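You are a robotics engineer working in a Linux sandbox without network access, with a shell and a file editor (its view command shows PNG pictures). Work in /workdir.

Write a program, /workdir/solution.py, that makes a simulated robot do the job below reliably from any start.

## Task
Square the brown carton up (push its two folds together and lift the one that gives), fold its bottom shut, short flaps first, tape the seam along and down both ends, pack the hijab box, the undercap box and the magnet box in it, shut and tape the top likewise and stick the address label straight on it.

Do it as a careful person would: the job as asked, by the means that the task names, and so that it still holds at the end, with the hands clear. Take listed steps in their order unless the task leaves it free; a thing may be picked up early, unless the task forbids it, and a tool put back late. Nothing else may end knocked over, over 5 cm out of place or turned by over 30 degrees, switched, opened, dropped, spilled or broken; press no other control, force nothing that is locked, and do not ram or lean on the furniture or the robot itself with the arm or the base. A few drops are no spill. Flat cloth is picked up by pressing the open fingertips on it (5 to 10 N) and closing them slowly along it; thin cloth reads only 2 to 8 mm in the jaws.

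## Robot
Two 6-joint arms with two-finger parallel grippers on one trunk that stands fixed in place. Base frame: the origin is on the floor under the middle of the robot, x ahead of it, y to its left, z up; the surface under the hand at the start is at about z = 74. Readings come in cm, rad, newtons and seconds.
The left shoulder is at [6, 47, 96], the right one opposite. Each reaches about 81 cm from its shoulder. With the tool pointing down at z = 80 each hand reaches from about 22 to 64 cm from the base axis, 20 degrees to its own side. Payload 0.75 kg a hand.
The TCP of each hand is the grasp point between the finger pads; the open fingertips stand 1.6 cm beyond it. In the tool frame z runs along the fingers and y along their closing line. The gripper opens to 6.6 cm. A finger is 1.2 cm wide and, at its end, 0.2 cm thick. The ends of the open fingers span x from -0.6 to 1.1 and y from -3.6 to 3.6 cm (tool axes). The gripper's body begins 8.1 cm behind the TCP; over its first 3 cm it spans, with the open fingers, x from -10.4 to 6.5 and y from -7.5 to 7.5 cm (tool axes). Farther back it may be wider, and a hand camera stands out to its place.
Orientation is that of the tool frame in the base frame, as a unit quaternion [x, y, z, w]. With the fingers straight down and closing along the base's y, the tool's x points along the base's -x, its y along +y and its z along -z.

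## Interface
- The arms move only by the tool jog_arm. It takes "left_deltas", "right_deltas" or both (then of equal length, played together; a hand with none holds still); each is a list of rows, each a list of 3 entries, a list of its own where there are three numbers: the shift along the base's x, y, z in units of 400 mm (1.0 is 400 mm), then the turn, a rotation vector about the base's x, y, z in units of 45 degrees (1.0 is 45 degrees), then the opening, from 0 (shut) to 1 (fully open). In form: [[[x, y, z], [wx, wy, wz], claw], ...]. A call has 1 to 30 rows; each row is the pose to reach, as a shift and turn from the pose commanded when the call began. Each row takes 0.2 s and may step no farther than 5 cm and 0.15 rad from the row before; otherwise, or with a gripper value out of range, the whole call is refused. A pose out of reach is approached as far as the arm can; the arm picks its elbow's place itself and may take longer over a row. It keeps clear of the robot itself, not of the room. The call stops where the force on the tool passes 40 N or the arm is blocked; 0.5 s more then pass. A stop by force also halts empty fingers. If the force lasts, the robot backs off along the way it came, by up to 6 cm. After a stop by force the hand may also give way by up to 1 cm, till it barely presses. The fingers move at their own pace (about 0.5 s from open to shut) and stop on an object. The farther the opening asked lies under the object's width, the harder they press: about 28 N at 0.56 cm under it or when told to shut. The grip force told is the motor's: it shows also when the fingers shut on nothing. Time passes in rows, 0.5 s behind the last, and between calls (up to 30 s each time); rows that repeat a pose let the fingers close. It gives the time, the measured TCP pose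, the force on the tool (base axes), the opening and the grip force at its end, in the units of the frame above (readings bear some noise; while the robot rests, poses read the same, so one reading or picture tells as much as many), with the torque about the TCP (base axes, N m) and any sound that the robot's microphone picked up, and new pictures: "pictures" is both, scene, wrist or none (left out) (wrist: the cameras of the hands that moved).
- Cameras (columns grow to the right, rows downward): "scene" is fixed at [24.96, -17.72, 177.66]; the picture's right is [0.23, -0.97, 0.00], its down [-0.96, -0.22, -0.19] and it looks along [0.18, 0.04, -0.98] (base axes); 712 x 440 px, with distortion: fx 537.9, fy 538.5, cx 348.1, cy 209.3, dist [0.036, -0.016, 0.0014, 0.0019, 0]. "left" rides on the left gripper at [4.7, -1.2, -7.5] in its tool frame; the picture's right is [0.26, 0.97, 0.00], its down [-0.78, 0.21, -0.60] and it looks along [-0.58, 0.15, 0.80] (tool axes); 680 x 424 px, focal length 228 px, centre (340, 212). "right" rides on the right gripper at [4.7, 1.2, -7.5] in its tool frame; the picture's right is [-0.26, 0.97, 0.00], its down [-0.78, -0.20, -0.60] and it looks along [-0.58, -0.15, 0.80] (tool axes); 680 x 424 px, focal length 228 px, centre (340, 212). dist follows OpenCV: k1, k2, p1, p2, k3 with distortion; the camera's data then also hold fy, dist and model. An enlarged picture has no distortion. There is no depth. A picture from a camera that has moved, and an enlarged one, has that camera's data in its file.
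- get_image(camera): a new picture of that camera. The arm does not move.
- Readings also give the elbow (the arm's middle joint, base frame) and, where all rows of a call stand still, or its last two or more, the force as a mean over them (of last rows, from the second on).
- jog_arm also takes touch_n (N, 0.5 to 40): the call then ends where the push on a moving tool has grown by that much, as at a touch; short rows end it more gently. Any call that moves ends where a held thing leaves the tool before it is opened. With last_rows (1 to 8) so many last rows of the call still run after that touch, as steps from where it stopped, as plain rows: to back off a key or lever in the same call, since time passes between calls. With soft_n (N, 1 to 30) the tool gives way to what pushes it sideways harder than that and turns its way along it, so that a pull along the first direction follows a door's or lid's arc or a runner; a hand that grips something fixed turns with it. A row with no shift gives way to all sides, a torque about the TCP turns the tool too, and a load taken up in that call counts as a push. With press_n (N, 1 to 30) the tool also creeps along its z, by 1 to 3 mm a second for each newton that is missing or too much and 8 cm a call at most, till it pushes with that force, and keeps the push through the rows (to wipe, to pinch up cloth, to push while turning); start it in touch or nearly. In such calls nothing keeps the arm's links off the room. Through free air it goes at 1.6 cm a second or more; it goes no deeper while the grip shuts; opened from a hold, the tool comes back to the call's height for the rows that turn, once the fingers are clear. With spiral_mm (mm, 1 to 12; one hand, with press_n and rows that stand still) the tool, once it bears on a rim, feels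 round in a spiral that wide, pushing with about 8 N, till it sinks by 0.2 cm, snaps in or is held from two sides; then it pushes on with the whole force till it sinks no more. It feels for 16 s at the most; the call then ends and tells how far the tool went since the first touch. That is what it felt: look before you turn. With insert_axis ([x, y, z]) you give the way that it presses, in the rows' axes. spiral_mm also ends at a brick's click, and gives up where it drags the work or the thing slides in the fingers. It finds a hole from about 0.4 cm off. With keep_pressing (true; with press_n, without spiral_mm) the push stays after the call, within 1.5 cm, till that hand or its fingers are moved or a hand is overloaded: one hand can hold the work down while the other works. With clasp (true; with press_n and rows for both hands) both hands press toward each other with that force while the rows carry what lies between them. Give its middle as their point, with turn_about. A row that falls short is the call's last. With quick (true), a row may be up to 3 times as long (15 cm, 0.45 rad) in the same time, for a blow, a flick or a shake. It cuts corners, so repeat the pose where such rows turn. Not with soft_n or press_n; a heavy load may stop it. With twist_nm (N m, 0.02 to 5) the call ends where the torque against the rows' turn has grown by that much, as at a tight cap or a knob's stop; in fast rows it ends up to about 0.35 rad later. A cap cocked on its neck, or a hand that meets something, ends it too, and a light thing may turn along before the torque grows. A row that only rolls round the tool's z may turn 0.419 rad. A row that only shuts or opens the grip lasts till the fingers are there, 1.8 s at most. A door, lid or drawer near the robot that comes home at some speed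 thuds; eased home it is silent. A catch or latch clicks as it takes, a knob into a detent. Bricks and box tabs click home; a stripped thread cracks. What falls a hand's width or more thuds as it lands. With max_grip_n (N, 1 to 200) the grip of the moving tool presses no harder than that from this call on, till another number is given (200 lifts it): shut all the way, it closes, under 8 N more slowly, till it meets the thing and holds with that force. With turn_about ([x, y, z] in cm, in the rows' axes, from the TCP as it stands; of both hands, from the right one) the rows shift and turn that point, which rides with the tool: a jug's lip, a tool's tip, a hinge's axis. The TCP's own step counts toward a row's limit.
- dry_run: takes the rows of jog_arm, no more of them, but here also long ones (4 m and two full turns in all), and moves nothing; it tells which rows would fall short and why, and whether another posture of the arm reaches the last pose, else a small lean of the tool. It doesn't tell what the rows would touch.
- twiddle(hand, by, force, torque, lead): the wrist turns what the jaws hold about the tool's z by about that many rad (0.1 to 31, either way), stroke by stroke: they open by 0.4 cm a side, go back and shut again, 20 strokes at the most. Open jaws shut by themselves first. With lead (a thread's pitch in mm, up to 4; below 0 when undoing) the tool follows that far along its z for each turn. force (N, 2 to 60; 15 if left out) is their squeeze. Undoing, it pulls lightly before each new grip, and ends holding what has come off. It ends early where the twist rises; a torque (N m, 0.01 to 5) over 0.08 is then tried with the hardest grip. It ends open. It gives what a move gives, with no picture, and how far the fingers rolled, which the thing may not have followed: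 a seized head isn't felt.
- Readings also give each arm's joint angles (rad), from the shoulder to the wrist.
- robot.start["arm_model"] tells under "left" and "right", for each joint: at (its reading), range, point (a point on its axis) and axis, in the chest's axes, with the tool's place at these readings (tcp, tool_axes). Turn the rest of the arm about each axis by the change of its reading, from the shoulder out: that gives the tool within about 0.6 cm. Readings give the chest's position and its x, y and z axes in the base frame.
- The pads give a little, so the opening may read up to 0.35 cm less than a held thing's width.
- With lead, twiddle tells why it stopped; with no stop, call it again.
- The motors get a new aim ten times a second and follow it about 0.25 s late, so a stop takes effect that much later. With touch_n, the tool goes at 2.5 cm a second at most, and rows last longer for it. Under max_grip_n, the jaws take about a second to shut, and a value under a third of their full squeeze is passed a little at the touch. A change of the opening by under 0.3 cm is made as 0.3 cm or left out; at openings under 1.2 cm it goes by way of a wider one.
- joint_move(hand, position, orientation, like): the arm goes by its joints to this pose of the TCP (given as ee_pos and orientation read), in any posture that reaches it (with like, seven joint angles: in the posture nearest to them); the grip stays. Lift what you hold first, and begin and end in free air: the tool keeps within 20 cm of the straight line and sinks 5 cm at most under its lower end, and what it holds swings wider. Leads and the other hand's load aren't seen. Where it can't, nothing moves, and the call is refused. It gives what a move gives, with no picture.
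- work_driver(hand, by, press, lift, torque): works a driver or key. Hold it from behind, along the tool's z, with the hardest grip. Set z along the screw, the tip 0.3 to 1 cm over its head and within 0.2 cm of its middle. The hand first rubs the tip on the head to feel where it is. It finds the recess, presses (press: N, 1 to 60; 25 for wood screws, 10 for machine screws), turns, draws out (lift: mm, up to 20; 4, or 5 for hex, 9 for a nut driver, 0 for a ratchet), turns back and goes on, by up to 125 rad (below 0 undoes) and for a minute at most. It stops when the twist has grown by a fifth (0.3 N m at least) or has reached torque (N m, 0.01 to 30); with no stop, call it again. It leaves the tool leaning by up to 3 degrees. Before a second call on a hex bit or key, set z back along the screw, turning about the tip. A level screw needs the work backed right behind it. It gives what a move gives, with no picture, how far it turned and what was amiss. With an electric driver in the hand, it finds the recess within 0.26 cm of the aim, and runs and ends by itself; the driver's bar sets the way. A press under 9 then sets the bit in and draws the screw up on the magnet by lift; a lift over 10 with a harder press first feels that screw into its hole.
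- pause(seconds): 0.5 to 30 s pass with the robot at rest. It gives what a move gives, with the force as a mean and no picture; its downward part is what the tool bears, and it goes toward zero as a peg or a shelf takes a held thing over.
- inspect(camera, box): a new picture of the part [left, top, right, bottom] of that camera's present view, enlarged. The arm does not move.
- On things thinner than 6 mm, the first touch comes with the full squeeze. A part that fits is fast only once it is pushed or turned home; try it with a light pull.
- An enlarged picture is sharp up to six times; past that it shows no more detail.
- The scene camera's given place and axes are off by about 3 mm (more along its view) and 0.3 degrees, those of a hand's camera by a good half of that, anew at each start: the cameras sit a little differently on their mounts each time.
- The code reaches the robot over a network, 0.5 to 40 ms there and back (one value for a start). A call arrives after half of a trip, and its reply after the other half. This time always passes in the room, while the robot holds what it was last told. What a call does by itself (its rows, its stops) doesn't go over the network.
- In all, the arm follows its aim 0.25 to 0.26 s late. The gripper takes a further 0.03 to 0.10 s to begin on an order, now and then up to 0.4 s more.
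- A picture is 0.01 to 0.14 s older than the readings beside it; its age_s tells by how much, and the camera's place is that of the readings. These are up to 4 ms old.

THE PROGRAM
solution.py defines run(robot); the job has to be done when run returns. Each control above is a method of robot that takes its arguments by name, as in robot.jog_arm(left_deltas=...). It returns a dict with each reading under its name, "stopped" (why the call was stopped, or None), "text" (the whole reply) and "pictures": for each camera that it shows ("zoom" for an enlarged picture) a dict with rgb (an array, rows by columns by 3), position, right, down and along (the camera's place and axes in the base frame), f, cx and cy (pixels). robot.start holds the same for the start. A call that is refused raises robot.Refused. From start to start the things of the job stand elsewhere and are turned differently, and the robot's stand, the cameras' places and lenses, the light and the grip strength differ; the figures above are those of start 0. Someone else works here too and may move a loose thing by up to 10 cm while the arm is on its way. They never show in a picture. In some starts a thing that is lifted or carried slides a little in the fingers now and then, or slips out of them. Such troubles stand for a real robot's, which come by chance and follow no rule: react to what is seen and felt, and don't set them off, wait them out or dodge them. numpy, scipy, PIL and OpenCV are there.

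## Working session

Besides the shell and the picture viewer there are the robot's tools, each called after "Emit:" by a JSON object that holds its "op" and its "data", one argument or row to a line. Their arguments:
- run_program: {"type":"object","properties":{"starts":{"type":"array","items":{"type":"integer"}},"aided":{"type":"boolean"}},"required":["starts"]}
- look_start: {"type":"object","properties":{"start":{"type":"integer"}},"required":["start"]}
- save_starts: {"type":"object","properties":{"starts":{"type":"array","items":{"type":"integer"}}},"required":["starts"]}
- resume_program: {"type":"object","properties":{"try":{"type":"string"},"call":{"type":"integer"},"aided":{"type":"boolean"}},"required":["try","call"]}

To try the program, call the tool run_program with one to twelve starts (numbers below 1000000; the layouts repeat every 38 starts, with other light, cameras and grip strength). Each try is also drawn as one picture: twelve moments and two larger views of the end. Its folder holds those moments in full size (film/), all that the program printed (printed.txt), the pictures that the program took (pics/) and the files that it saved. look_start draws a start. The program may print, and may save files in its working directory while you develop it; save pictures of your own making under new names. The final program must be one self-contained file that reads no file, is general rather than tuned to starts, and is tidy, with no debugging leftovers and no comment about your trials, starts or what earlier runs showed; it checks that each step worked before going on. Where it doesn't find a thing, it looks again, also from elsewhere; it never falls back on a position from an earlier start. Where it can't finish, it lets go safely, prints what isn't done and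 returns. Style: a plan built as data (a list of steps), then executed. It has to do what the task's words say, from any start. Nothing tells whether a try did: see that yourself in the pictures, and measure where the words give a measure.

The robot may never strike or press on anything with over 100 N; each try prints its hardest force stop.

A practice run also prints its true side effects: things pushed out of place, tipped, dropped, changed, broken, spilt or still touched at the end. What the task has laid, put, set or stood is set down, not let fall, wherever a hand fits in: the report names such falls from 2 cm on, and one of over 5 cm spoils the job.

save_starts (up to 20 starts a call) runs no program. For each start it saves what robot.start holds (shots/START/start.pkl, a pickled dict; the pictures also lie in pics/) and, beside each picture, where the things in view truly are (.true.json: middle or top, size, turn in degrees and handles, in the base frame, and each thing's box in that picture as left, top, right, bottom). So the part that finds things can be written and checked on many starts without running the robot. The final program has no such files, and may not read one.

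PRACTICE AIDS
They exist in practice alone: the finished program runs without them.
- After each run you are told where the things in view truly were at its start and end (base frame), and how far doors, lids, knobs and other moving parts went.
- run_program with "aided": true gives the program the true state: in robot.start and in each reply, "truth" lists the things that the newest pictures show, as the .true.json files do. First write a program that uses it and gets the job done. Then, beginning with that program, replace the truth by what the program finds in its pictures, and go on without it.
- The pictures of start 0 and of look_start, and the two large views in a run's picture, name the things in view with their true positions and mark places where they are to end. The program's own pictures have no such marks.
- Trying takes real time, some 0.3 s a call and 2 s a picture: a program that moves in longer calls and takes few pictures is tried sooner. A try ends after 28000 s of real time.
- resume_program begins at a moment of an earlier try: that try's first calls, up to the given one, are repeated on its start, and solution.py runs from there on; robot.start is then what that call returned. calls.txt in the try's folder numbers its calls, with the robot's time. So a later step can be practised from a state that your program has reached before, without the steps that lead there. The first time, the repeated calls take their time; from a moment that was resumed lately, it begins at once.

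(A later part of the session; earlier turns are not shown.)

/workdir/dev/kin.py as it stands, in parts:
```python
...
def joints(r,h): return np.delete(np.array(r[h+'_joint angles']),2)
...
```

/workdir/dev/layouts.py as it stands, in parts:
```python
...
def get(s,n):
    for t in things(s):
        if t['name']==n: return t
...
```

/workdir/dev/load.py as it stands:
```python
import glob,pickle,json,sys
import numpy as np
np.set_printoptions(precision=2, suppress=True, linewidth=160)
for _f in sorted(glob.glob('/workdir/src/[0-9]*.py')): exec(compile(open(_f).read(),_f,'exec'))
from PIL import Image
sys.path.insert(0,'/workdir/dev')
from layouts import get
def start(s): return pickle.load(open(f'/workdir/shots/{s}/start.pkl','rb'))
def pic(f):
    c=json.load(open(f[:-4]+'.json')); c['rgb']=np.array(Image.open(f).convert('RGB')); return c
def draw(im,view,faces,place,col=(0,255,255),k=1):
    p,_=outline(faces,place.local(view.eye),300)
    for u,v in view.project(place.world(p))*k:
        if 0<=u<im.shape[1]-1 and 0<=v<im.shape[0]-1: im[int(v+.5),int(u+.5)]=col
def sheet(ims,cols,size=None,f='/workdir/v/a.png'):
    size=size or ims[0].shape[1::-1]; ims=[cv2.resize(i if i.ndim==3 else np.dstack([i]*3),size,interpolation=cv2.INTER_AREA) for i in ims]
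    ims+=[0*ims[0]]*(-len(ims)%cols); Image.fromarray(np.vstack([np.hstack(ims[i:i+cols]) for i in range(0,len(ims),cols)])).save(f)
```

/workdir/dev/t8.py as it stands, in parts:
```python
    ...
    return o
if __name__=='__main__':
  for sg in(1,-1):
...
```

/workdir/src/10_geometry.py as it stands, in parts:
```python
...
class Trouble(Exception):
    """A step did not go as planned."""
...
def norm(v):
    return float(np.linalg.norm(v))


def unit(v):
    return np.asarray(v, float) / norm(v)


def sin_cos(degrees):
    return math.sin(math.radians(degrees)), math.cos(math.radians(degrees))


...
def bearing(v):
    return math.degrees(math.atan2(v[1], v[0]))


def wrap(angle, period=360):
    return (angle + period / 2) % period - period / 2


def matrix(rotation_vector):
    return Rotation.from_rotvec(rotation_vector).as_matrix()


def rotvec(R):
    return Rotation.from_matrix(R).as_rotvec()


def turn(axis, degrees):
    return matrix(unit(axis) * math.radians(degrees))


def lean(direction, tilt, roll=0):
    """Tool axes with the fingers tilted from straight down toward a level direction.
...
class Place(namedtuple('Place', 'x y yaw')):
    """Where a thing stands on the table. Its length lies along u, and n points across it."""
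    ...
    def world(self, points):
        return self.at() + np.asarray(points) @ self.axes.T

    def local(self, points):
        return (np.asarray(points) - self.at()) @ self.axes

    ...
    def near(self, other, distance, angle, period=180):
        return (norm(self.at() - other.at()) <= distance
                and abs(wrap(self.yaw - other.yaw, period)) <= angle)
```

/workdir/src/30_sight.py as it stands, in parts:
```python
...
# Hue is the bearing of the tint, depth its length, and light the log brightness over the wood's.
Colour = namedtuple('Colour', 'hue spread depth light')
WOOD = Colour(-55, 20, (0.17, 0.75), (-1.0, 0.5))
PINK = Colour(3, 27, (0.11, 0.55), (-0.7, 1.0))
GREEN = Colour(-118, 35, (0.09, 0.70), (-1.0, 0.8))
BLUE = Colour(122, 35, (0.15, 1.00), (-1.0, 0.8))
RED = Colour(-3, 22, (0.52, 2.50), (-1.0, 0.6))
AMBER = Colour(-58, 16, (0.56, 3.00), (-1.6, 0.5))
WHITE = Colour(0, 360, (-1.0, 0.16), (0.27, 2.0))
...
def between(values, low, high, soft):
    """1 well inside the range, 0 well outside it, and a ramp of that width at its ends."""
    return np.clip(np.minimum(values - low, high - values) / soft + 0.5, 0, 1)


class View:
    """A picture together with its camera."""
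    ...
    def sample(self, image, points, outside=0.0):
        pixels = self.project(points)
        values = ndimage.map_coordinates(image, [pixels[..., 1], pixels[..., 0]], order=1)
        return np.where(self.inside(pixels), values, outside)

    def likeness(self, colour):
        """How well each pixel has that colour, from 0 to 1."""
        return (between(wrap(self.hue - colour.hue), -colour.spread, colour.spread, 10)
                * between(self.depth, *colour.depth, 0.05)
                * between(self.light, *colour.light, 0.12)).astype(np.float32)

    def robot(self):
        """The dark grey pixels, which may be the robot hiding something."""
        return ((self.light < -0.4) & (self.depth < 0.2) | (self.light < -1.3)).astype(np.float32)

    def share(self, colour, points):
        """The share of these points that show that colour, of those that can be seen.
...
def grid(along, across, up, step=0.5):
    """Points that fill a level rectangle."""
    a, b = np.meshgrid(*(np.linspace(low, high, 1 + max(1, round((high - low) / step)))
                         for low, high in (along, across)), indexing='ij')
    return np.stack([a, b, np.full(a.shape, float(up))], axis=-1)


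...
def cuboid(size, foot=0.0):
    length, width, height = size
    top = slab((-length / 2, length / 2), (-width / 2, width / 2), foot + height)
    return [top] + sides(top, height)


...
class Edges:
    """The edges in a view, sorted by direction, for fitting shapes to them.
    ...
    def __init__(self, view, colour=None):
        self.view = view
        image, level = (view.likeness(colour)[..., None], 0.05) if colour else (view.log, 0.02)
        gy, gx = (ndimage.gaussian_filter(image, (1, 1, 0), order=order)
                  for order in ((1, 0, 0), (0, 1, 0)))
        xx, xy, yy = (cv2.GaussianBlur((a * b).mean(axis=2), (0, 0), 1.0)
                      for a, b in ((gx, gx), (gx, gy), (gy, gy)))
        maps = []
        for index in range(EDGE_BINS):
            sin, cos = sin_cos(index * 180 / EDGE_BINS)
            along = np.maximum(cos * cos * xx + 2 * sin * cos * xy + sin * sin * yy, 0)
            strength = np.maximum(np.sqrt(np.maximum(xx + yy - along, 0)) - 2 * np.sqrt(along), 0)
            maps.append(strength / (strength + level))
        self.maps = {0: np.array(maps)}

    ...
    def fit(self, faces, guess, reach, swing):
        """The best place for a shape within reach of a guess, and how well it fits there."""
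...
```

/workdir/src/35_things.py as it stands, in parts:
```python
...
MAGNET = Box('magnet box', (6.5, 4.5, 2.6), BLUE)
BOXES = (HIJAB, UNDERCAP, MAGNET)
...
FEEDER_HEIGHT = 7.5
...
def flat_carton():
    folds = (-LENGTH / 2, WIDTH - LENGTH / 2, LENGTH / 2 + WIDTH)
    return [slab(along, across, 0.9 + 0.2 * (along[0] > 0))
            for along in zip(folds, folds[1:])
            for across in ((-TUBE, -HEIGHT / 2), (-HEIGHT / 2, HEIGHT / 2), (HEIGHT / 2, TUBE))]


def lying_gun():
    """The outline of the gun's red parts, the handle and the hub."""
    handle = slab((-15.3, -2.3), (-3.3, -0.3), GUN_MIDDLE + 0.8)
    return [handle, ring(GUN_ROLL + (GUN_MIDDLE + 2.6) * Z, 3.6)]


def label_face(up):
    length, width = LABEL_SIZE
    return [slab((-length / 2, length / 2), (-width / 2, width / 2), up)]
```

View /workdir/v/a.png

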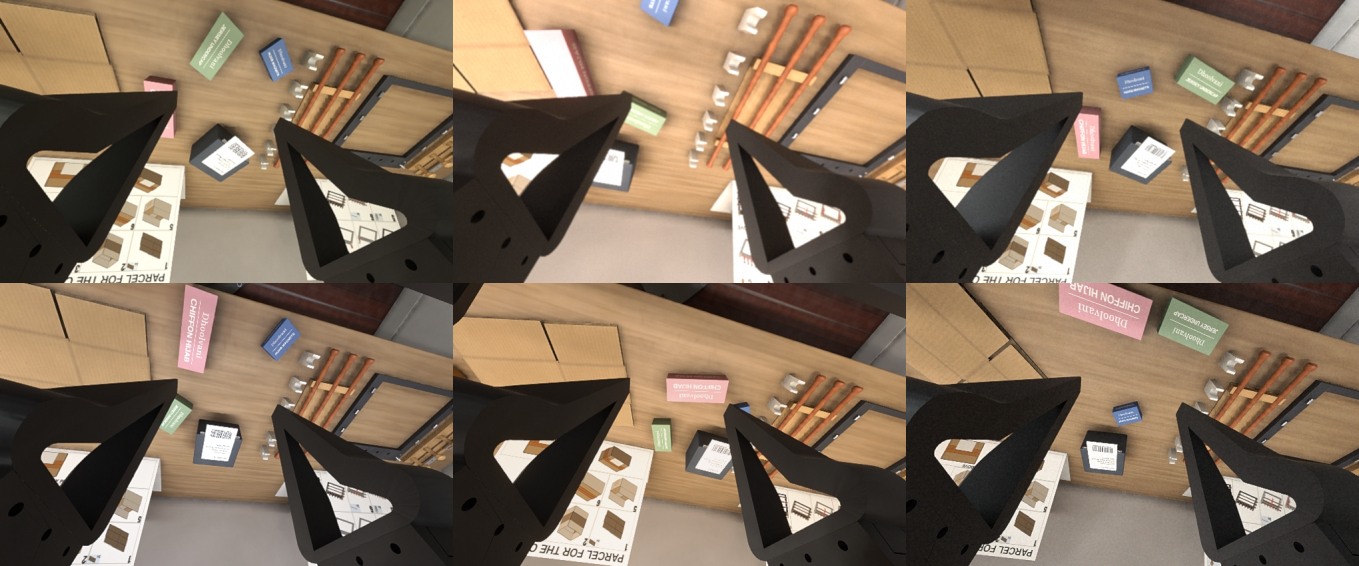

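```bash
cd /workdir/dev; python3 - <<'E'
from load import *
for s in(2,3,12,13): 
    f=get(s,'label feeder'); l=get(s,'address label'); P=Place(*l['centre'][:2],l['yaw']+90); print(f['size'],f['foot_top_z'],f['yaw'],l['yaw'],P.local(f['centre']))
print(get(26,'red tape gun'),get(1,'rung bracket'))
E
cd ../src; python3 - <<'E'
s=open('30_sight.py').read()
s=s.replace('''Colour = namedtuple('Colour', 'hue spread depth light')
''','''# Pale colours burn out to white in a bright picture.
Colour = namedtuple('Colour', 'hue spread depth light pale', defaults=(False,))
''')
s=s.replace("PINK = Colour(3, 27, (0.11, 0.55), (-0.7, 1.0))","PINK = Colour(0, 27, (0.11, 0.70), (-1.2, 1.0), pale=True)")
s=s.replace("RED = Colour(-3, 22, (0.52, 2.50), (-1.0, 0.6))","RED = Colour(-3, 22, (0.33, 2.50), (-0.9, 0.8))")
s=s.replace('''        return (between(wrap(self.hue - colour.hue), -colour.spread, colour.spread, 10)
                * between(self.depth, *colour.depth, 0.05)
                * between(self.light, *colour.light, 0.12)).astype(np.float32)
''','''        like = (between(wrap(self.hue - colour.hue), -colour.spread, colour.spread, 10)
                * between(self.depth, *colour.depth, 0.05)
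                * between(self.light, *colour.light, 0.12))
        if colour.pale:
            red, green, blue = np.moveaxis(np.exp(self.log) - 4, 2, 0)
            burnt = between(red, 247, 300, 6) * between(blue - green, -22, 30, 8)
            like = np.maximum(like, burnt)
        return like.astype(np.float32)
''')
s=s.replace('''        image, level = (view.likeness(colour)[..., None], 0.05) if colour else (view.log, 0.02)
''','''        image, level = (view.likeness(colour)[..., None], 0.05) if colour else (view.log, 0.012)
''')
open('30_sight.py','w').write(s)
E
cat >> 35_things.py <<'E'
def blobs(view, colour, up, area, region=((20, 78), (-72, 55))):
    """The places of the largest patches of a colour at a height, of about that area or less."""
    points = grid(*region, TABLE + up)
    mask = ndimage.binary_closing(view.sample(view.likeness(colour), points) > 0.5, iterations=2)
    labels, count = ndimage.label(ndimage.binary_opening(mask, iterations=2))
    patches = [points[labels == index + 1][:, :2] for index in range(count)]
    patches = [p for p in patches if 0.25 * area < len(p) / 4 < 3.2 * area]
    return [Place(*p.mean(axis=0), bearing(np.linalg.eigh(np.cov(p.T))[1][:, 1]))
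            for p in sorted(patches, key=len, reverse=True)[:4]]


def box_top(box, foot=0.0):
    length, width, height = box.size
    return grid((0.4 - length / 2, length / 2 - 0.4), (0.4 - width / 2, width / 2 - 0.4),
                foot + height, 0.3)


def fit_box(view, box, guess, reach, swing, foot=0.0):
    """The place of a box near a guess and how sure that is, or None if it is not there."""
    place, score = Edges(view, box.colour).fit(cuboid(box.size, foot), guess, reach, swing)
    like, seen = view.share(box.colour, place.world(box_top(box, foot)))
    return (place, score * like) if like > 0.7 and seen > 0.25 and score > 0.2 else None


def find_box(view, box):
    length, width, height = box.size
    fits = [fit_box(view, box, guess, 3, 90 if box is MAGNET else 35)
            for guess in blobs(view, box.colour, height, length * width, ((22, 70), (-45, 48)))]
    fits = [fit for fit in fits if fit]
    return max(fits, key=lambda fit: fit[1])[0] if fits else None


def fit_flat_carton(view, guess, reach, swing):
    place, score = Edges(view).fit(flat_carton(), guess, reach, swing)
    return place, score


def fit_gun(view, guess, reach, swing):
    place, score = Edges(view, RED).fit(lying_gun(), guess, reach, swing)
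    return place, score


def fit_label(view, guess, reach, swing, up=FEEDER_HEIGHT):
    place, score = Edges(view, WHITE).fit(label_face(up), guess, reach, swing)
    return place, score


E
cd ../dev; cat > t12.py <<'E'
from load import *
import time
ims=[]
for s in range(38):
    t0=time.time(); v=View(start(s)['pictures']['scene']); im=v.rgb.copy(); o=f'{s:2d}'
    def cmp(P,t,per=180,dy=0):
        if P is None: return '      none      '
        if t is None: return '       ?        '
        return f"({P.x-t['centre'][0]:4.1f},{P.y-t['centre'][1]:4.1f},{wrap(P.yaw-t['yaw']-dy,per):4.0f})"
    for b in BOXES:
        P=find_box(v,b); o+=' '+cmp(P,get(s,b.name))
        if P: draw(im,v,cuboid(b.size),P)
    P,sc=fit_flat_carton(v,Place(43,-17,-90),18,50); o+=f' F{cmp(P,get(s,"brown carton"),360)}{sc:.2f}'; draw(im,v,flat_carton(),P)
    P,sc=fit_gun(v,Place(54,-49,8),16,30); o+=f' G({P.x:.0f},{P.y:.0f},{P.yaw:.0f}){sc:.2f}'; draw(im,v,lying_gun(),P)
    f=[fit_label(v,g,3,30) for g in blobs(v,WHITE,7.5,86,((40,76),(-15,45)))]
    if f: P,sc=max(f,key=lambda x:x[1]); o+=f' L{cmp(P,get(s,"address label"),180,90)}{sc:.2f}'; draw(im,v,label_face(7.5),P,(255,0,0))
    print(o,f'{time.time()-t0:.0f}s'); ims.append(im)
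pickle.dump(ims,open('/tmp/ims.pkl','wb'))
E
python3 t12.py
```

```text
[12.0, 11.8, 7.5] [74.0, 81.5] -111.0 -111.0 [ 2.6  -0.07  3.7 ]
[12.0, 11.8, 7.5] [74.0, 81.5] -90.0 -90.0 [2.6 0.  3.7]
[12.0, 11.8, 7.5] [74.0, 81.5] -63.0 -63.0 [2.59 0.03 3.7 ]
[12.0, 11.8, 7.5] [74.0, 81.5] -79.0 -79.0 [2.55 0.01 3.7 ]
{'name': 'red tape gun', 'centre': [55.2, -40.5, 76.9], 'size': [30.7, 12.5, 5.8], 'yaw': 15.0, 'tilt': 0, 'foot_top_z': [74.0, 79.8], 'handles': [[46.6, -44.6, 76.9]], 'box': [444, 245, 539, 387]} {'name': 'rung bracket', 'centre': [43.3, 40.5, 76.1], 'size': [1.6, 2.6, 4.2], 'yaw': -90.0, 'tilt': 0, 'foot_top_z': [74.0, 78.2], 'box': [149, 159, 169, 180]}
 0 ( 0.7, 0.1,  -2) ( 0.7, 0.1,  -3) ( 0.9, 0.4,   1) F(-16.2,-1.0,  -3)0.51 G(50,-59,22)0.70 L( 1.1, 0.1,  -0)0.55 8s
 1 (-0.2, 0.1,   0) (-0.1, 0.2,   1) (-0.1, 0.2,   4) F(-0.1, 0.5,   0)0.51 G(51,-40,0)0.69 L(-0.2, 0.4,   1)0.80 10s
 2 ( 0.4,-0.1,   0)       none             none       F(-0.0,-0.1,  -1)0.46 G(51,-48,6)0.75 L( 0.3, 0.0,  -1)0.75 7s
 3 ( 0.0,-0.1,  -3) ( 0.2,-0.1,  -1)       none       F( 0.3,-0.4,   1)0.49 G(47,-57,12)0.77 L(16.6,-23.0,  88)0.48 7s
 4 (-0.2,-0.6,   0) (-0.1,-0.4,  -0)       none       F(-0.2,-0.6,  -0)0.57 G(51,-43,18)0.73 L(-0.3,-0.2,   1)0.60 8s
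 5 (-0.5,-0.1,  -1) (-0.7,-0.1,  -0) (-0.3, 0.1,   1) F       ?        0.55 G(58,-43,8)0.55 L(-0.3, 0.1,  -1)0.80 8s
 6       none       (-0.1,-0.0,   3) (-0.0,-0.3,  -2) F( 0.1,-0.6,  -1)0.60 G(55,-55,2)0.76 L(-0.2,-0.4,   0)0.80 7s
 7 (-0.3,-0.2,   2) (-0.1,-0.4,  -4)       none       F(-0.1,-0.5,  -1)0.59 G(50,-50,20)0.37 L(-0.2,-0.4,  -0)0.68 7s
 8       none       (-0.6, 0.8,   0) (-0.6, 0.8,  -0) F(-0.7, 0.4,   0)0.63 G(51,-43,14)0.65 L(-0.5, 0.7,  -0)0.80 7s
 9 ( 0.1,-0.2,  -1) ( 0.0,-0.2,  -0) ( 0.2,-0.2,   5) F( 0.2,-1.0,   0)0.52 G(48,-52,12)0.76 L( 0.2,-0.2,  -1)0.77 8s
10 (-0.4, 0.2,  -1) ( 0.1, 0.2,   3) ( 0.0, 0.1,   5) F(-0.4, 0.2,   0)0.50 G(47,-47,23)0.77 L(-0.1, 0.1,  -1)0.63 7s
11 (-0.1,-0.2,  -1) (-0.0,-0.5,   1) ( 0.1,-0.0,  -3) F(-0.4,-0.1,  -1)0.57 G(47,-41,15)0.76 L(-0.1,-0.4,   0)0.81 7s
12 (-0.7, 0.4,  -3) (-1.0, 0.4,  -0) (-0.9, 0.6,   6) F(-1.1, 0.5,  -0)0.53 G(43,-47,-10)0.30 L(-0.9, 0.4,   0)0.76 6s
13 (-0.3,-0.4,   1) (-0.1, 0.1,  -1) (-0.2,-0.3,   2) F(-0.6, 0.3,   1)0.39 G(43,-47,6)0.76 L( 0.1,-0.1,   3)0.50 7s
14 ( 1.9,-0.4,   2)       none       ( 0.0,-0.3,  -0) F( 0.1,-0.5,  -0)0.57 G(51,-54,-17)0.09 L(-0.1,-0.2,  -2)0.80 6s
15 ( 0.0, 1.1,  -1) (-3.3, 0.6, -86) ( 0.4, 1.7,   3) F       ?        0.69 G(52,-51,11)0.69 L( 0.1, 1.2,  -0)0.74 6s
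16 ( 0.0,-0.0,  -0) ( 0.2,-0.2,   1) ( 0.6,-0.3,   2) F( 0.2,-0.0,   2)0.51 G(47,-61,10)0.76 L( 0.2, 0.1,   0)0.76 6s
17 (-0.1,-0.3,  -2) (-0.0,-0.2,  -1) ( 0.0,-0.4,   2) F(-0.5,-0.5,   1)0.51 G(47,-49,25)0.76 L(-0.1,-0.4,  -1)0.76 6s
18 ( 0.3,-0.3,   2)       none             none       F( 0.3,-0.2,   1)0.52 G(57,-45,18)0.72 L( 0.4,-0.1,  -0)0.78 7s
19       none             none       (-0.4, 0.6,   4) F( 0.3, 0.4,   0)0.47 G(48,-47,4)0.52 L(-0.3, 0.7,  -1)0.79 7s
20 ( 0.3, 0.7,  -1) ( 0.5, 0.9,  -4) ( 1.7, 0.3,  87) F( 0.7, 0.5,  -0)0.44 G(48,-51,11)0.76 L( 0.6, 0.6,  -0)0.58 8s
21 (-0.4, 0.1,   1)       none       (-0.3,-0.1,   1) F( 0.1, 0.2,  -1)0.52 G(43,-44,16)0.76 L(-0.2, 0.0,   1)0.68 7s
22 (19.6,-56.8,  68) ( 0.0,-0.3,   2) (-0.1,-0.5,   2) F(-0.2,-0.5,   1)0.52 G(60,-46,12)0.74 L(-0.1,-0.3,   1)0.80 8s
23 (-0.4, 0.9,  -1) (-0.8, 1.2,   4) (-0.5, 0.7,   2) F(-0.8, 1.0,   1)0.53 G(47,-50,-12)0.77 L(-0.3, 0.8,   1)0.81 6s
24 (-0.2, 0.6,   0) (-0.1, 0.6,   0) (-0.2, 0.9,  -0) F(-0.2, 0.5,   0)0.58 G(48,-55,22)0.25 L(-0.2, 0.8,  -1)0.77 7s
25 (-0.2,-0.3,  -3) ( 2.6,-0.4,  -1) (-0.5,-0.2,  -3) F(-0.2,-0.5,  -1)0.60 G(61,-53,-10)0.13 L(-0.2,-0.1,   1)0.77 7s
26 (-0.5, 0.1,   1) (-0.4, 0.2,   2) (-0.3, 0.3,   1) F(-0.5, 0.3,   0)0.54 G(55,-40,15)0.78 L(-0.4, 0.4,  -0)0.77 7s
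27 ( 0.2, 0.3,  -1) ( 0.4, 0.2,   1) ( 0.5, 0.5,  -1) F       ?        0.49 G(46,-48,24)0.73 L( 0.5, 0.4,   0)0.82 6s
28       none       ( 0.4, 0.4,  -0) ( 0.4, 0.3,  -1) F( 0.8, 0.3,  -1)0.53 G(48,-51,10)0.40 L( 0.6, 0.6,   1)0.81 7s
29 (-0.0,-0.2,  -1) ( 0.2,-0.2,   0) ( 0.1,-0.2,  -4) F       ?        0.64 G(49,-45,6)0.66 L( 0.3,-0.3,  -0)0.82 7s
30 (-0.1, 0.0,  -3)       none             none       F(-0.1,-0.0,   1)0.51 G(53,-49,18)0.75 L(-0.1, 0.1,  -1)0.80 6s
31 ( 0.2,-0.2,  -1) ( 0.5,-0.2,   7) ( 0.5, 0.1,   1) F       ?        0.49 G(55,-49,15)0.73 L( 0.5, 0.0,  -0)0.75 7s
32 (26.7,-38.6, -15)       none             none       F( 0.2, 1.1,  -0)0.44 G(52,-54,15)0.75 L(-0.5, 1.0,  -1)0.60 7s
33 ( 4.1,-2.1,  -6)       none       (-0.1,-0.3,   5) F(-0.0,-0.4,   0)0.64 G(47,-52,11)0.41 L( 0.1,-0.1,  -0)0.81 7s
34 ( 0.2, 0.0,  -1) ( 0.4,-0.1,  -2)       none       F( 0.1,-0.2,   0)0.51 G(49,-46,2)0.73 L( 0.5, 0.0,  -1)0.66 7s
35       none             none       ( 0.8, 0.3,   4) F( 1.0,-0.2,  -0)0.59 G(47,-58,27)0.34 L( 1.0, 0.3,  -1)0.52 7s
36       none             none       ( 0.0,-0.0,  -1) F       ?        0.57 G(48,-53,1)0.41 L(-0.1,-0.0,  -1)0.80 7s
37       none             none       (-0.1,-0.6,   0) F( 0.1,-0.9,  -1)0.53 G(54,-60,8)0.77 L( 0.0,-0.6,   1)0.68 7s
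```

```bash
cd /workdir/src; cat > 20_arms.py <<'E'
# --------------------------------------------------------------------------------------------
# The arms
# --------------------------------------------------------------------------------------------

TIP = 1.6
OPENING = 6.6
SHOULDER = {'left': vec(6, 47, 96), 'right': vec(6, -47, 96)}
MIRROR = {'left': -1, 'right': 1}
UPPER_ARM, FOREARM, WRIST_TO_TCP = vec(6, 0, 30), 30.0, 20.0
JOINT_LOW = vec(-3.05, -1.81, 0.035, -3.05, -1.83, -3.05)
JOINT_HIGH = vec(3.05, 1.22, 3.10, 3.05, 2.19, 3.05)
WRIST_BEND = 4
FOLDED = vec(0.1, -0.35, 2.0)

# The joints are soft: their stiffness (N cm/rad), how far friction and gravity leave them behind
# their command (rad), and how uncertain the torques are that follow from this (N cm).
STIFFNESS = vec(6000, 26500, 22700, 1200, 4000, 1000)
DRAG = vec(2.2, 10, 6, 3.5, 4, 3) / 1000
SAG = vec(0.5, -6, -3.5, 0, 0, 0) / 1000
TORQUE_NOISE = vec(15, 250, 140, 6, 15, 5)

# A pose of the TCP, the opening (0 to 1) and the force to exert there. None keeps what was.
Pose = namedtuple('Pose', 'p R grip push', defaults=(None,) * 4)


def tip_at(point, R, grip=None, push=None):
    return Pose(point - TIP * R[:, 2], R, grip, push)


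def moved(pose, shift):
    return pose._replace(p=pose.p + shift)


def about_z(angle):
    sin, cos = math.sin(angle), math.cos(angle)
    return np.array([[cos, -sin, 0], [sin, cos, 0], [0, 0, 1]])


def about_y(angle):
    sin, cos = math.sin(angle), math.cos(angle)
    return np.array([[cos, 0, sin], [0, 1, 0], [-sin, 0, cos]])


def chain(hand, q):
    """The TCP's pose at these joint angles, with each joint's axis and a point on it."""
    side, shoulder = MIRROR[hand], SHOULDER[hand]
    base = about_z(side * q[0])
    elbow = shoulder + base @ about_y(q[1]) @ UPPER_ARM
    forearm = base @ about_y(q[1] + q[2])
    wrist = elbow + FOREARM * forearm[:, 2]
    rolled = forearm @ about_z(side * q[3])
    R = rolled @ about_y(q[4]) @ about_z(side * q[5])
    axes = [side * Z, base[:, 1], base[:, 1], side * forearm[:, 2], rolled[:, 1], side * R[:, 2]]
    points = [shoulder, shoulder, elbow, wrist, wrist, wrist]
    return Pose(wrist + WRIST_TO_TCP * R[:, 2], R), np.array(axes), np.array(points)


def jacobian(hand, q, point=ZERO):
    """How a point of the tool (tool axes) moves and turns with the joints."""
    pose, axes, points = chain(hand, q)
    return np.vstack([np.cross(axes, pose.p + pose.R @ point - points).T, axes.T])


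def slack(hand, pose):
    """How much farther the arm could stretch at this pose."""
    return norm(UPPER_ARM) + FOREARM - norm(pose.p - WRIST_TO_TCP * pose.R[:, 2] - SHOULDER[hand])


def postures(hand, pose):
    """The joint angles for a pose, with the wrist bent one way and the other."""
    wrist = pose.p - WRIST_TO_TCP * pose.R[:, 2] - SHOULDER[hand]
    upper, crook = norm(UPPER_ARM), math.atan2(UPPER_ARM[0], UPPER_ARM[2])
    swing, side = math.atan2(wrist[1], wrist[0]), MIRROR[hand]
    bend = math.acos(min(1.0, (wrist @ wrist - upper ** 2 - FOREARM ** 2) / (2 * upper * FOREARM)))
    lift = (math.atan2(norm(wrist[:2]), wrist[2]) - crook
            - math.atan2(FOREARM * math.sin(bend), upper + FOREARM * math.cos(bend)))
    M = (about_z(swing) @ about_y(lift + bend + crook)).T @ pose.R
    roll, spin = math.atan2(M[1, 2], M[0, 2]), math.atan2(M[2, 1], -M[2, 0])
    pitch = math.acos(min(1.0, max(-1.0, M[2, 2])))
    return [vec(side * swing, lift, bend + crook, side * wrap(roll + half, math.tau), sign * pitch,
                side * wrap(spin + half, math.tau)) for sign, half in ((1, 0), (-1, math.pi))]


def posture_near(hand, pose, near):
    options = postures(hand, pose)
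    for q in options:
        q[3::2] = near[3::2] + wrap(q[3::2] - near[3::2], math.tau)
    return min(options, key=lambda q: np.abs(q - near).sum())


def blend(a, b, share):
    R = matrix(share * rotvec(b.R @ a.R.T)) @ a.R
    push = None if a.push is None or b.push is None else a.push + share * (b.push - a.push)
    return Pose(a.p + share * (b.p - a.p), R, b.grip, push)


def steps_between(a, b, length, angle):
    return max(1, math.ceil(max(norm(b.p - a.p) / length, norm(rotvec(b.R @ a.R.T)) / angle) - 1e-6))


def best_posture(hand, path):
    """The posture to begin a path in, and how easily the arm follows it (over 0 if it can)."""
    poses = [path[0]]
    for a, b in zip(path, path[1:]):
        count = steps_between(a, b, 6, 0.2)
        poses += [blend(a, b, (i + 1) / count) for i in range(count)]
    reach = (min(slack(hand, pose) for pose in poses) - 3.5) / 10
    options = []
    for first in postures(hand, path[0]):
        Q = np.array(list(itertools.accumulate(poses, lambda q, pose: posture_near(hand, pose, q),
                                               initial=first)))
        margin = min((Q - JOINT_LOW).min(), (JOINT_HIGH - Q).min(),
                     (Q[:, WRIST_BEND] * np.sign(first[WRIST_BEND])).min() - 0.1) - 0.05
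        options.append((min(margin, 0.4) - 0.04 * np.abs(Q[:, 3]).mean(), margin, first))
    _, margin, first = max(options, key=lambda option: option[0])
    return first, min(reach, margin)


class Arm:
    """One arm: where it is meant to be, what it is told, and where it is."""

    def __init__(self, hand, reading):
        self.hand = hand
        self.empty()
        self.read(reading)
        self.restart()
        self.goal = self.goal._replace(grip=min(1.0, self.opening / OPENING))

    def empty(self):
        self.carry(TIP * Z, 0.0, ZERO, np.zeros((0, 3)))

    def carry(self, point, weight, centre, extent):
        """Notes the held thing: where it works, its weight and centre, and its outer points."""
        self.point, self.weight, self.centre, self.extent = point, weight, centre, extent

    def read(self, reading):
        self.pose = Pose(vec(*reading[self.hand + '_ee_pos']),
                         Rotation.from_quat(reading[self.hand + '_orientation']).as_matrix())
        self.opening = reading[self.hand + '_opening']
        self.joints = posture_near(self.hand, self.pose,
                                   np.delete(reading[self.hand + '_joint angles'], 2))

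    def restart(self, grip=None):
        """Takes the measured pose as the commanded one, as the robot does after a stop."""
        self.told, self.goal = self.pose, self.pose._replace(grip=grip, push=ZERO)
        self.q, self.drag, self.bias, self.trim = self.joints, np.zeros(6), SAG, np.zeros(6)

    def _holding_torque(self, q):
        return self.weight * jacobian(self.hand, q, self.centre)[2]

    def aim(self, goal):
        """The command that brings the soft arm to a goal and makes it push there."""
        q = posture_near(self.hand, goal, self.q)
        self.drag = np.clip(self.drag + (q - self.q) / 0.003, -1, 1)
        self.q, self.goal = q, goal
        torque = goal.push @ jacobian(self.hand, q, self.point)[:3] + self._holding_torque(q)
        lead = DRAG * (1 + self.weight / 12) * self.drag + self.bias + torque / STIFFNESS
        lead = self.trim + jacobian(self.hand, q) @ lead
        command = Pose(goal.p + lead[:3], matrix(lead[3:]) @ goal.R, goal.grip)
        inward = unit(SHOULDER[self.hand] - command.p + WRIST_TO_TCP * command.R[:, 2])
        return moved(command, max(0.0, 1.2 - slack(self.hand, command)) * inward)

    def place(self):
        """Where the working point is."""
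        return self.pose.p + self.pose.R @ self.point

    def lag(self):
        """How far the working point is short of its goal."""
        return self.goal.p + self.goal.R @ self.point - self.place()

    def correct(self):
        """Takes up what the arm falls short by in free air."""
        shift = np.clip(self.goal.p - self.pose.p, -1.5, 1.5)
        twist = np.clip(rotvec(self.goal.R @ self.pose.R.T), -0.06, 0.06)
        self.trim = self.trim + 0.8 * np.r_[shift, twist]

    def nudge(self, shift):
        self.trim = self.trim + np.r_[shift, ZERO]

    def force(self, free=None):
        """The force on the working point, from how far the joints yield.

        free is a direction in which the force is known to be small.
        """
        q = self.joints
        yielded = q - posture_near(self.hand, self.told, q) + SAG + DRAG * self.drag
        torque = (STIFFNESS * yielded + self._holding_torque(q)) / TORQUE_NOISE
        lever = jacobian(self.hand, q, self.point)[:3].T / TORQUE_NOISE[:, None]
        if free is not None:
            lever, torque = np.vstack([lever, free / 1.5]), np.r_[torque, 0]
        return np.linalg.lstsq(lever, torque, rcond=None)[0]

    def give(self, direction):
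        """How far the working point yields to one newton."""
        lever = direction @ jacobian(self.hand, self.q, self.point)[:3]
        return float((lever ** 2 / STIFFNESS).sum())


def hand_points(grip):
    """Points on the outside of a hand (tool axes): fingers, rail, camera, bracket and wrist."""
    half = grip * OPENING / 2
    points = [(x * (0.6 + 0.34 * back), y * min(half + 0.2 + 0.5 * back, 6.5), TIP - back)
              for back in (0, 1.2, 2.5, 4, 6.5) for x in (-1, 0, 1) for y in (-1, 1)]
    points += [(x, y, z) for x in (-2, 2) for y in (-7.5, -4, 0, 4, 7.5) for z in (-8.1, -11.1)]
    points += [(x, y, z) for x in (-10.4, -7) for y in (-2.2, 2.2) for z in (-8.1, -12)]
    points += [(6.5, y, z) for y in (-2.5, 0, 2.5) for z in (-6.8, -9.5)]
    points += [(x, y, z) for x in (-3.5, 3.5) for y in (-3.5, 3.5) for z in (-15, -19, -23)]
    return np.array(points, float)


class Body:
    """Both arms, moved together."""

    def __init__(self, robot):
        self.robot = robot
        self.left, self.right = self.arms = Arm('left', robot.start), Arm('right', robot.start)
        self.heard = ''

    def _take(self, reading):
        self.heard += reading['text']
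        for arm in self.arms:
            arm.read(reading)

    def _jog(self, commands, options):
        rows = {arm.hand + '_deltas': [[((c.p - arm.told.p) / 40).tolist(),
                                        (rotvec(c.R @ arm.told.R.T) / (math.pi / 4)).tolist(),
                                        float(np.clip(c.grip, 0, 1))] for c in path]
                for arm, path in commands.items()}
        reading = self.robot.jog_arm(**rows, **options)
        self._take(reading)
        for arm, path in commands.items():
            arm.told = path[-1]
        if reading['stopped'] or 'out of reach' in reading['text']:
            for arm in self.arms if reading['stopped'] else commands:
                arm.restart(arm.goal.grip)
            return reading['stopped'] or 'a pose was out of reach'
        return None

    def move(self, waypoints, speed=4.0, spin=0.12, hold=0, may_stop=False, **options):
        """Follows straight lines through waypoints, each a pose for every arm that moves.

        speed and spin are cm and rad to a row. Tells whether the arms got to the end.
        """
        arms = list(waypoints[0])
        last, goals = {arm: arm.goal for arm in arms}, []
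        for waypoint in waypoints:
            full = {arm: Pose(*(old if new is None else new
                                for old, new in zip(last[arm], waypoint[arm]))) for arm in arms}
            count = max(max(steps_between(last[arm], full[arm], speed, spin),
                            math.ceil(norm(full[arm].push - last[arm].push) / 2.5)) for arm in arms)
            goals += [{arm: blend(last[arm], full[arm], (i + 1) / count) for arm in arms}
                      for i in range(count)]
            last = full
        goals += [last] * hold
        self.heard = ''
        while goals:
            commands = {arm: [arm.told] for arm in arms}
            while goals and len(commands[arms[0]]) < 26 and all(
                    norm(rotvec(goals[0][arm].R @ arm.told.R.T)) < 2.7 for arm in arms):
                aims = {arm: arm.aim(goal) for arm, goal in goals.pop(0).items()}
                count = max(steps_between(commands[arm][-1], aims[arm], 4.9, 0.148) for arm in arms)
                for arm, path in commands.items():
                    path += [blend(path[-1], aims[arm], (i + 1) / count) for i in range(count)]
            why = self._jog({arm: path[1:] for arm, path in commands.items()}, options)
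            if why and may_stop:
                return False
            if why:
                raise Trouble(f'the arm stopped ({why})')
        return True

    def go(self, arm, *poses, **options):
        return self.move([{arm: pose} for pose in poses], **options)

    def shift(self, arm, by, **options):
        return self.go(arm, Pose(arm.goal.p + by), **options)

    def settle(self, *arms, times=1):
        """Brings arms that are in free air onto their goals."""
        for _ in range(times):
            for arm in arms:
                arm.correct()
            self.move([{arm: Pose() for arm in arms}])
        for arm in arms:
            arm.correct()

    def level(self, arm, tolerance=0.06):
        """Works the arm through its friction to just the height of its goal."""
        for _ in range(8):
            short = arm.goal.p[2] - arm.pose.p[2]
            if abs(short) < tolerance:
                return
            change = np.r_[np.linalg.solve(jacobian(arm.hand, arm.q)[:3, :3], short * Z), ZERO]
            reverses = (change * arm.drag < 0) & (np.abs(change) > 0.001)
            arm.drag = np.where(reverses, np.sign(change) / 2, arm.drag)
            arm.bias = arm.bias + change
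            self.go(arm, Pose())

    def flip_wrist(self, arm):
        """Bends a nearly straight wrist over to its other side, which jogging cannot do."""
        q = arm.q.copy()
        q[WRIST_BEND] *= -1
        pose = chain(arm.hand, q)[0]
        reading = self.robot.joint_move(hand=arm.hand, position=pose.p.tolist(),
                                        orientation=Rotation.from_matrix(pose.R).as_quat().tolist(),
                                        like=np.insert(q, 2, 0).tolist())
        self._take(reading)
        arm.restart(arm.goal.grip)
        if reading['stopped']:
            raise Trouble(f"the arm stopped ({reading['stopped']})")
        arm.told = pose


E
cd ../dev; cat > t13.py <<'E'
from load import *
L,R_='left','right'
def crease(P,zh,tl,off,skew=0):
    o={}
    for h,d in((L,P.u),(R_,-P.u)):
        R=turn(np.cross(d,Z),skew*(h==L))@lean(P.n,tl[h]); o[h]=[tip_at(P.at(0,off[h],zh+upw)+(inw-11.1)*d,R) for inw,upw in((-6,6),(-3.4,5.5),(-1,4.5),(1,2.7),(1.6,.5),(1.4,-2.8))]
    return o
def long2(P,zh):
    o={}; u,n=P.u,P.n
    for h,e,head,roll,tl,s0 in((L,-n,-30,-90,46,1.5),(R_,n,115,90,35,0)):
        o[h]=[]
        for th in(-55,-20,0,30,60,90):
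            s,k=sin_cos(th); o[h].append(tip_at(P.at(s0,0,zh)-7.7*e+5.6*(s*e+k*Z)-k*e*.6,lean(turn(Z,head)@u,tl,roll)))
    return o
H=(vec(-3.4,-1.8,-.3),lean(X,7,180))
def gun(P,zt,bf=56):
    o=[]
    for s,z,be in((16,-5,-25),(12.5,-5,-25),(12,1,-25),(8,1.2,-15),(3,1.2,10),(-3,1.2,40),(-9,1.2,bf),(-12.5,0,bf),(-12.5,-5,bf),(-12.5,-5,30),(-15,4,35)):
        G=turn(P.n,-be)@np.column_stack([-Z,P.u,-P.n]); o.append(Pose(P.at(s,0,zt+z)+G@(H[0]-GUN_ROLLER),G@H[1]))
    return {R_:o}
def hold(P,zt):
    return {L:[tip_at(P.at(-7.5,0,zt+8),lean(P.u,45)),tip_at(P.at(-7.5,0,zt),lean(P.u,45)),tip_at(P.at(-3,5.9,zt),lean(turn(Z,-55)@P.u,50))]}
def rep(o): return ' '.join(f"{h[0]}{best_posture(h,p)[1]:5.2f}/{min(slack(h,x) for x in p):4.1f}" for h,p in o.items())
if __name__=='__main__':
  for P in[Place(40,-9.5,-52),Place(40,-8,-60),Place(40,-8,-68),Place(43,-7,-52),Place(43,-7,-60),Place(43,-5,-68),Place(39,-8,-90),Place(43,-6,-90)]:
    for zt in(17.85,10.7):
        print(tuple(P),zt,'crease',rep(crease(P,zt-.6,{L:20,R_:20},{L:3,R_:3})),'|',rep(crease(P,zt-.6,{L:0,R_:20},{L:0,R_:0})),'long',rep(long2(P,zt-.2)),'gun',rep(gun(P,zt)),'hold',rep(hold(P,zt)))
E
python3 t13.py
```

```text
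(40, -9.5, -52) 17.85 crease l-0.25/ 1.0 r 0.60/ 9.5 | l-0.22/ 1.3 r 0.61/12.2 long l 0.04/ 3.9 r 0.34/21.4 gun r 0.20/12.6 hold l 0.14/ 5.5
(40, -9.5, -52) 10.7 crease l-0.09/ 2.6 r 0.47/12.1 | l-0.03/ 3.2 r 0.41/14.9 long l 0.18/ 5.3 r 0.13/23.4 gun r 0.42/13.5 hold l-1.16/ 6.3
(40, -8, -60) 17.85 crease l-0.05/ 3.0 r 0.66/11.1 | l-0.09/ 2.6 r 0.61/13.8 long l-0.18/ 1.7 r 0.29/20.7 gun r 0.25/ 6.7 hold l-0.01/ 3.4
(40, -8, -60) 10.7 crease l 0.12/ 4.7 r 0.47/13.8 | l 0.10/ 4.5 r 0.41/16.6 long l-0.05/ 3.0 r 0.05/22.6 gun r 0.25/ 7.5 hold l-0.08/ 4.2
(40, -8, -68) 17.85 crease l 0.01/ 3.6 r 0.65/12.9 | l-0.10/ 2.5 r 0.61/15.5 long l-0.50/-1.5 r 0.29/20.6 gun r-0.10/ 2.5 hold l-0.33/ 0.2
(40, -8, -68) 10.7 crease l 0.18/ 5.3 r 0.46/15.4 | l 0.08/ 4.3 r 0.41/18.1 long l-0.38/-0.3 r 0.07/22.6 gun r-0.02/ 3.3 hold l-0.25/ 1.0
(43, -7, -52) 17.85 crease l-0.17/ 1.8 r 0.26/ 6.1 | l-0.16/ 1.9 r 0.53/ 8.8 long l-0.04/ 3.1 r 0.38/17.9 gun r 0.18/ 9.9 hold l 0.12/ 4.7
(43, -7, -52) 10.7 crease l-0.01/ 3.4 r 0.50/ 8.5 | l 0.02/ 3.7 r 0.49/11.3 long l 0.09/ 4.4 r 0.16/19.5 gun r 0.35/10.8 hold l-1.23/ 5.5
(43, -7, -60) 17.85 crease l-0.10/ 2.5 r 0.48/ 8.3 | l-0.16/ 1.9 r 0.66/11.0 long l-0.36/-0.1 r 0.33/18.2 gun r 0.20/ 5.5 hold l-0.19/ 1.6
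(43, -7, -60) 10.7 crease l 0.06/ 4.1 r 0.54/10.8 | l 0.02/ 3.7 r 0.47/13.7 long l-0.24/ 1.1 r 0.08/19.9 gun r 0.21/ 6.3 hold l-0.11/ 2.4
(43, -5, -68) 17.85 crease l 0.10/ 4.5 r 0.56/ 9.1 | l-0.04/ 3.1 r 0.68/11.7 long l-0.57/-2.2 r 0.35/16.7 gun r-0.43/-0.8 hold l-0.40/-0.5
(43, -5, -68) 10.7 crease l 0.28/ 6.3 r 0.55/11.3 | l 0.15/ 5.0 r 0.50/14.0 long l-0.45/-1.0 r 0.14/18.4 gun r-0.36/-0.1 hold l-0.32/ 0.3
(39, -8, -90) 17.85 crease l 0.08/ 4.3 r 0.71/16.0 | l-0.20/ 1.5 r 0.69/17.9 long l-1.29/-9.4 r 0.40/18.8 gun r-1.13/-7.8 hold l-1.11/-7.6
(39, -8, -90) 10.7 crease l 0.26/ 6.1 r 0.52/18.4 | l-0.00/ 3.5 r 0.50/20.4 long l-1.18/-8.3 r 0.32/21.0 gun r-1.06/-7.1 hold l-1.05/-7.0
(43, -6, -90) 17.85 crease l 0.02/ 3.7 r 0.75/12.1 | l-0.28/ 0.7 r 0.75/14.1 long l-1.48/-11.3 r 0.29/15.3 gun r-1.41/-10.6 hold l-1.31/-9.6
(43, -6, -90) 10.7 crease l 0.20/ 5.5 r 0.59/14.3 | l-0.09/ 2.6 r 0.56/16.4 long l-1.38/-10.3 r 0.34/17.3 gun r-1.35/-10.0 hold l-1.24/-8.9
```

```bash
cd /workdir; cat runs/060_start22/solution.py | tail -12; grep -E "fk|true" runs/056_start22/printed.txt runs/060_start22/printed.txt | cut -c1-200; sed -n 1,60p runs/060_start22/printed.txt | grep -v fk | cut -c1-110 | awk 'NR%2==0'
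```

```text
import sys; sys.path.insert(0,'/workdir/dev')
from x_tape import *
def run(robot):
    robot.start.update(robot.pause(seconds=.5))
    b=Bot(robot); b.load('/workdir/runs/056_start22/state.pkl'); zt=91.85; H=flipped(7,-3.4); armed(b,H)
    c,u=V(40.1,-9.6,74),hd(-53.5); g=Gun(b,H,c,u,zt,V(1.6,.6,-.5))
    hold1(b,c,u,zt,-7.5,12)
    run_tape(g); g.zoom()
    b.save()
runs/056_start22/printed.txt: fk [20.2 -1.  -4.2] true [22.  -0.7 -4.4] beta -34 -1 F [-13.   1.  -2.] c [40.2 -9.7] -51 [51, 53] 
runs/060_start22/printed.txt: fk [ 6.  -0.7  3.8] true [8.8 0.2 2.3] beta -24 2 F [  3.   2. -12.] c [40.2 -9.6] -52 [90, 85, 1] 
runs/060_start22/printed.txt: fk [ 6.8 -1.1  1.7] true [ 8.2 -0.5  1.2] beta -21 1 F [ 1. -1.  9.] c [40.3 -9.6] -52 [90, 90, 1] 
runs/060_start22/printed.txt: fk [-11.3  -1.1   1. ] true [-10.4   0.    1.1] beta 68 0 F [  2. -14.   4.] c [40.3 -9.5] -54 [90, 90, 1] heard: rip
runs/060_start22/printed.txt: fk [-14.4  -1.4  -1.9] true [-13.7  -0.5  -2.1] beta 61 -2 F [  0. -17.  -2.] c [40.3 -9.5] -54 [90, 90, 1] 
runs/060_start22/printed.txt: fk [-13.3   0.3  -0.7] true [-12.9   0.4  -1.4] beta 67 0 F [-4.  5.  1.] c [40.3 -9.5] -54 [90, 90, 1] heard: rip
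runs/060_start22/printed.txt: fk [-12.9  -0.5  -3.8] true [-12.9  -0.6  -5.2] beta 65 -1 F [-4.  7.  3.] c [40.3 -9.5] -54 [90, 90, 1] 
runs/060_start22/printed.txt: fk [-11.2  -0.7  -3.9] true [-13.3  -0.5  -5.8] beta 34 1 F [-5. 21. -8.] c [40.3 -9.5] -53 [90, 90, 1] heard: snap
t=246 l p=[35.2 -2.5 93.6] e=[-0.3 -0.2 -0.6] eR=[-0.  0.  0.] F=[-1.  1. 23.] op=6.59 
 (13.5, -5.0, -25.0) at [13.9  0.2 -4.9] F [-0.1  1.5  0.2] 
near (12.5, -3.5, -25.0, -6.0, -0.0) at [12.3  0.1 -3.4] F [5.1 1.5 0.1] heard: rip
corner (12.5, -1.4, -25.0, -6.0, -0.0) at [12.5  0.1 -1.1] F [5.3 1.3 0.2] heard: rip
corner (12.5, -0.2, -25.0, -6.0, -0.0) at [12.4  0.2  0. ] F [ 5.1  3.8 -1. ] 
corner (12.5, 1.0, -25.0, -6.0, -0.0) at [11.9  0.2  1.5] F [4.5 2.  0. ] 
land (9.8, 1.2, -25.0, -0.0, -6.0) at [11.1 -1.  -0.3] F [-0.  -4.2  4.7] 
land (9.8, 1.2, -25.0, -0.0, -6.0) at [10.8 -0.1  0.2] F [ 0.6 -2.6  6.2] 
top (8.0, 1.2, -15.0, -0.0, -6.0) at [8.7 0.4 1.4] F [-0.2 -0.5  5.4] 
top (3.0, 1.2, 10.0, -0.0, -6.0) at [4.5 0.5 1.6] F [ 0.7 -0.3  6.8] heard: rip
top (0.0, 1.2, 25.0, -0.0, -6.0) at [ 1.4 -0.3  1.4] F [ 1.4 -2.9  6.1] heard: rip
top (-6.0, 1.2, 55.0, -0.0, -6.0) at [-5.  -0.3  1. ] F [ 0.9 -2.   5.8] heard: rip
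corner (-9.1, 1.2, 63.0, -0.0, -6.0) at [-7.9  0.   0.9] F [ 1.6 -1.7  5.4] 
corner (-10.3, 1.2, 63.0, -0.0, -6.0) at [-10.4  -0.6  -1.8] F [-0.8  1.6  1.4] 
far (-12.5, -3.3, 63.0, 6.0, 0.0) at [-11.3   0.7  -1.4] F [-5.9  0.6  1.3] heard: rip
cut (-12.5, -5.0, 52.0, 6.0, 0.0) at [-10.9   0.4  -3.6] F [-5.4  0.1  1.7] 
cut (-12.5, -5.0, 36.0, 6.0, 0.0) at [-10.8   0.1  -3.3] F [-5.6 -1.3  4. ] heard: snap
```

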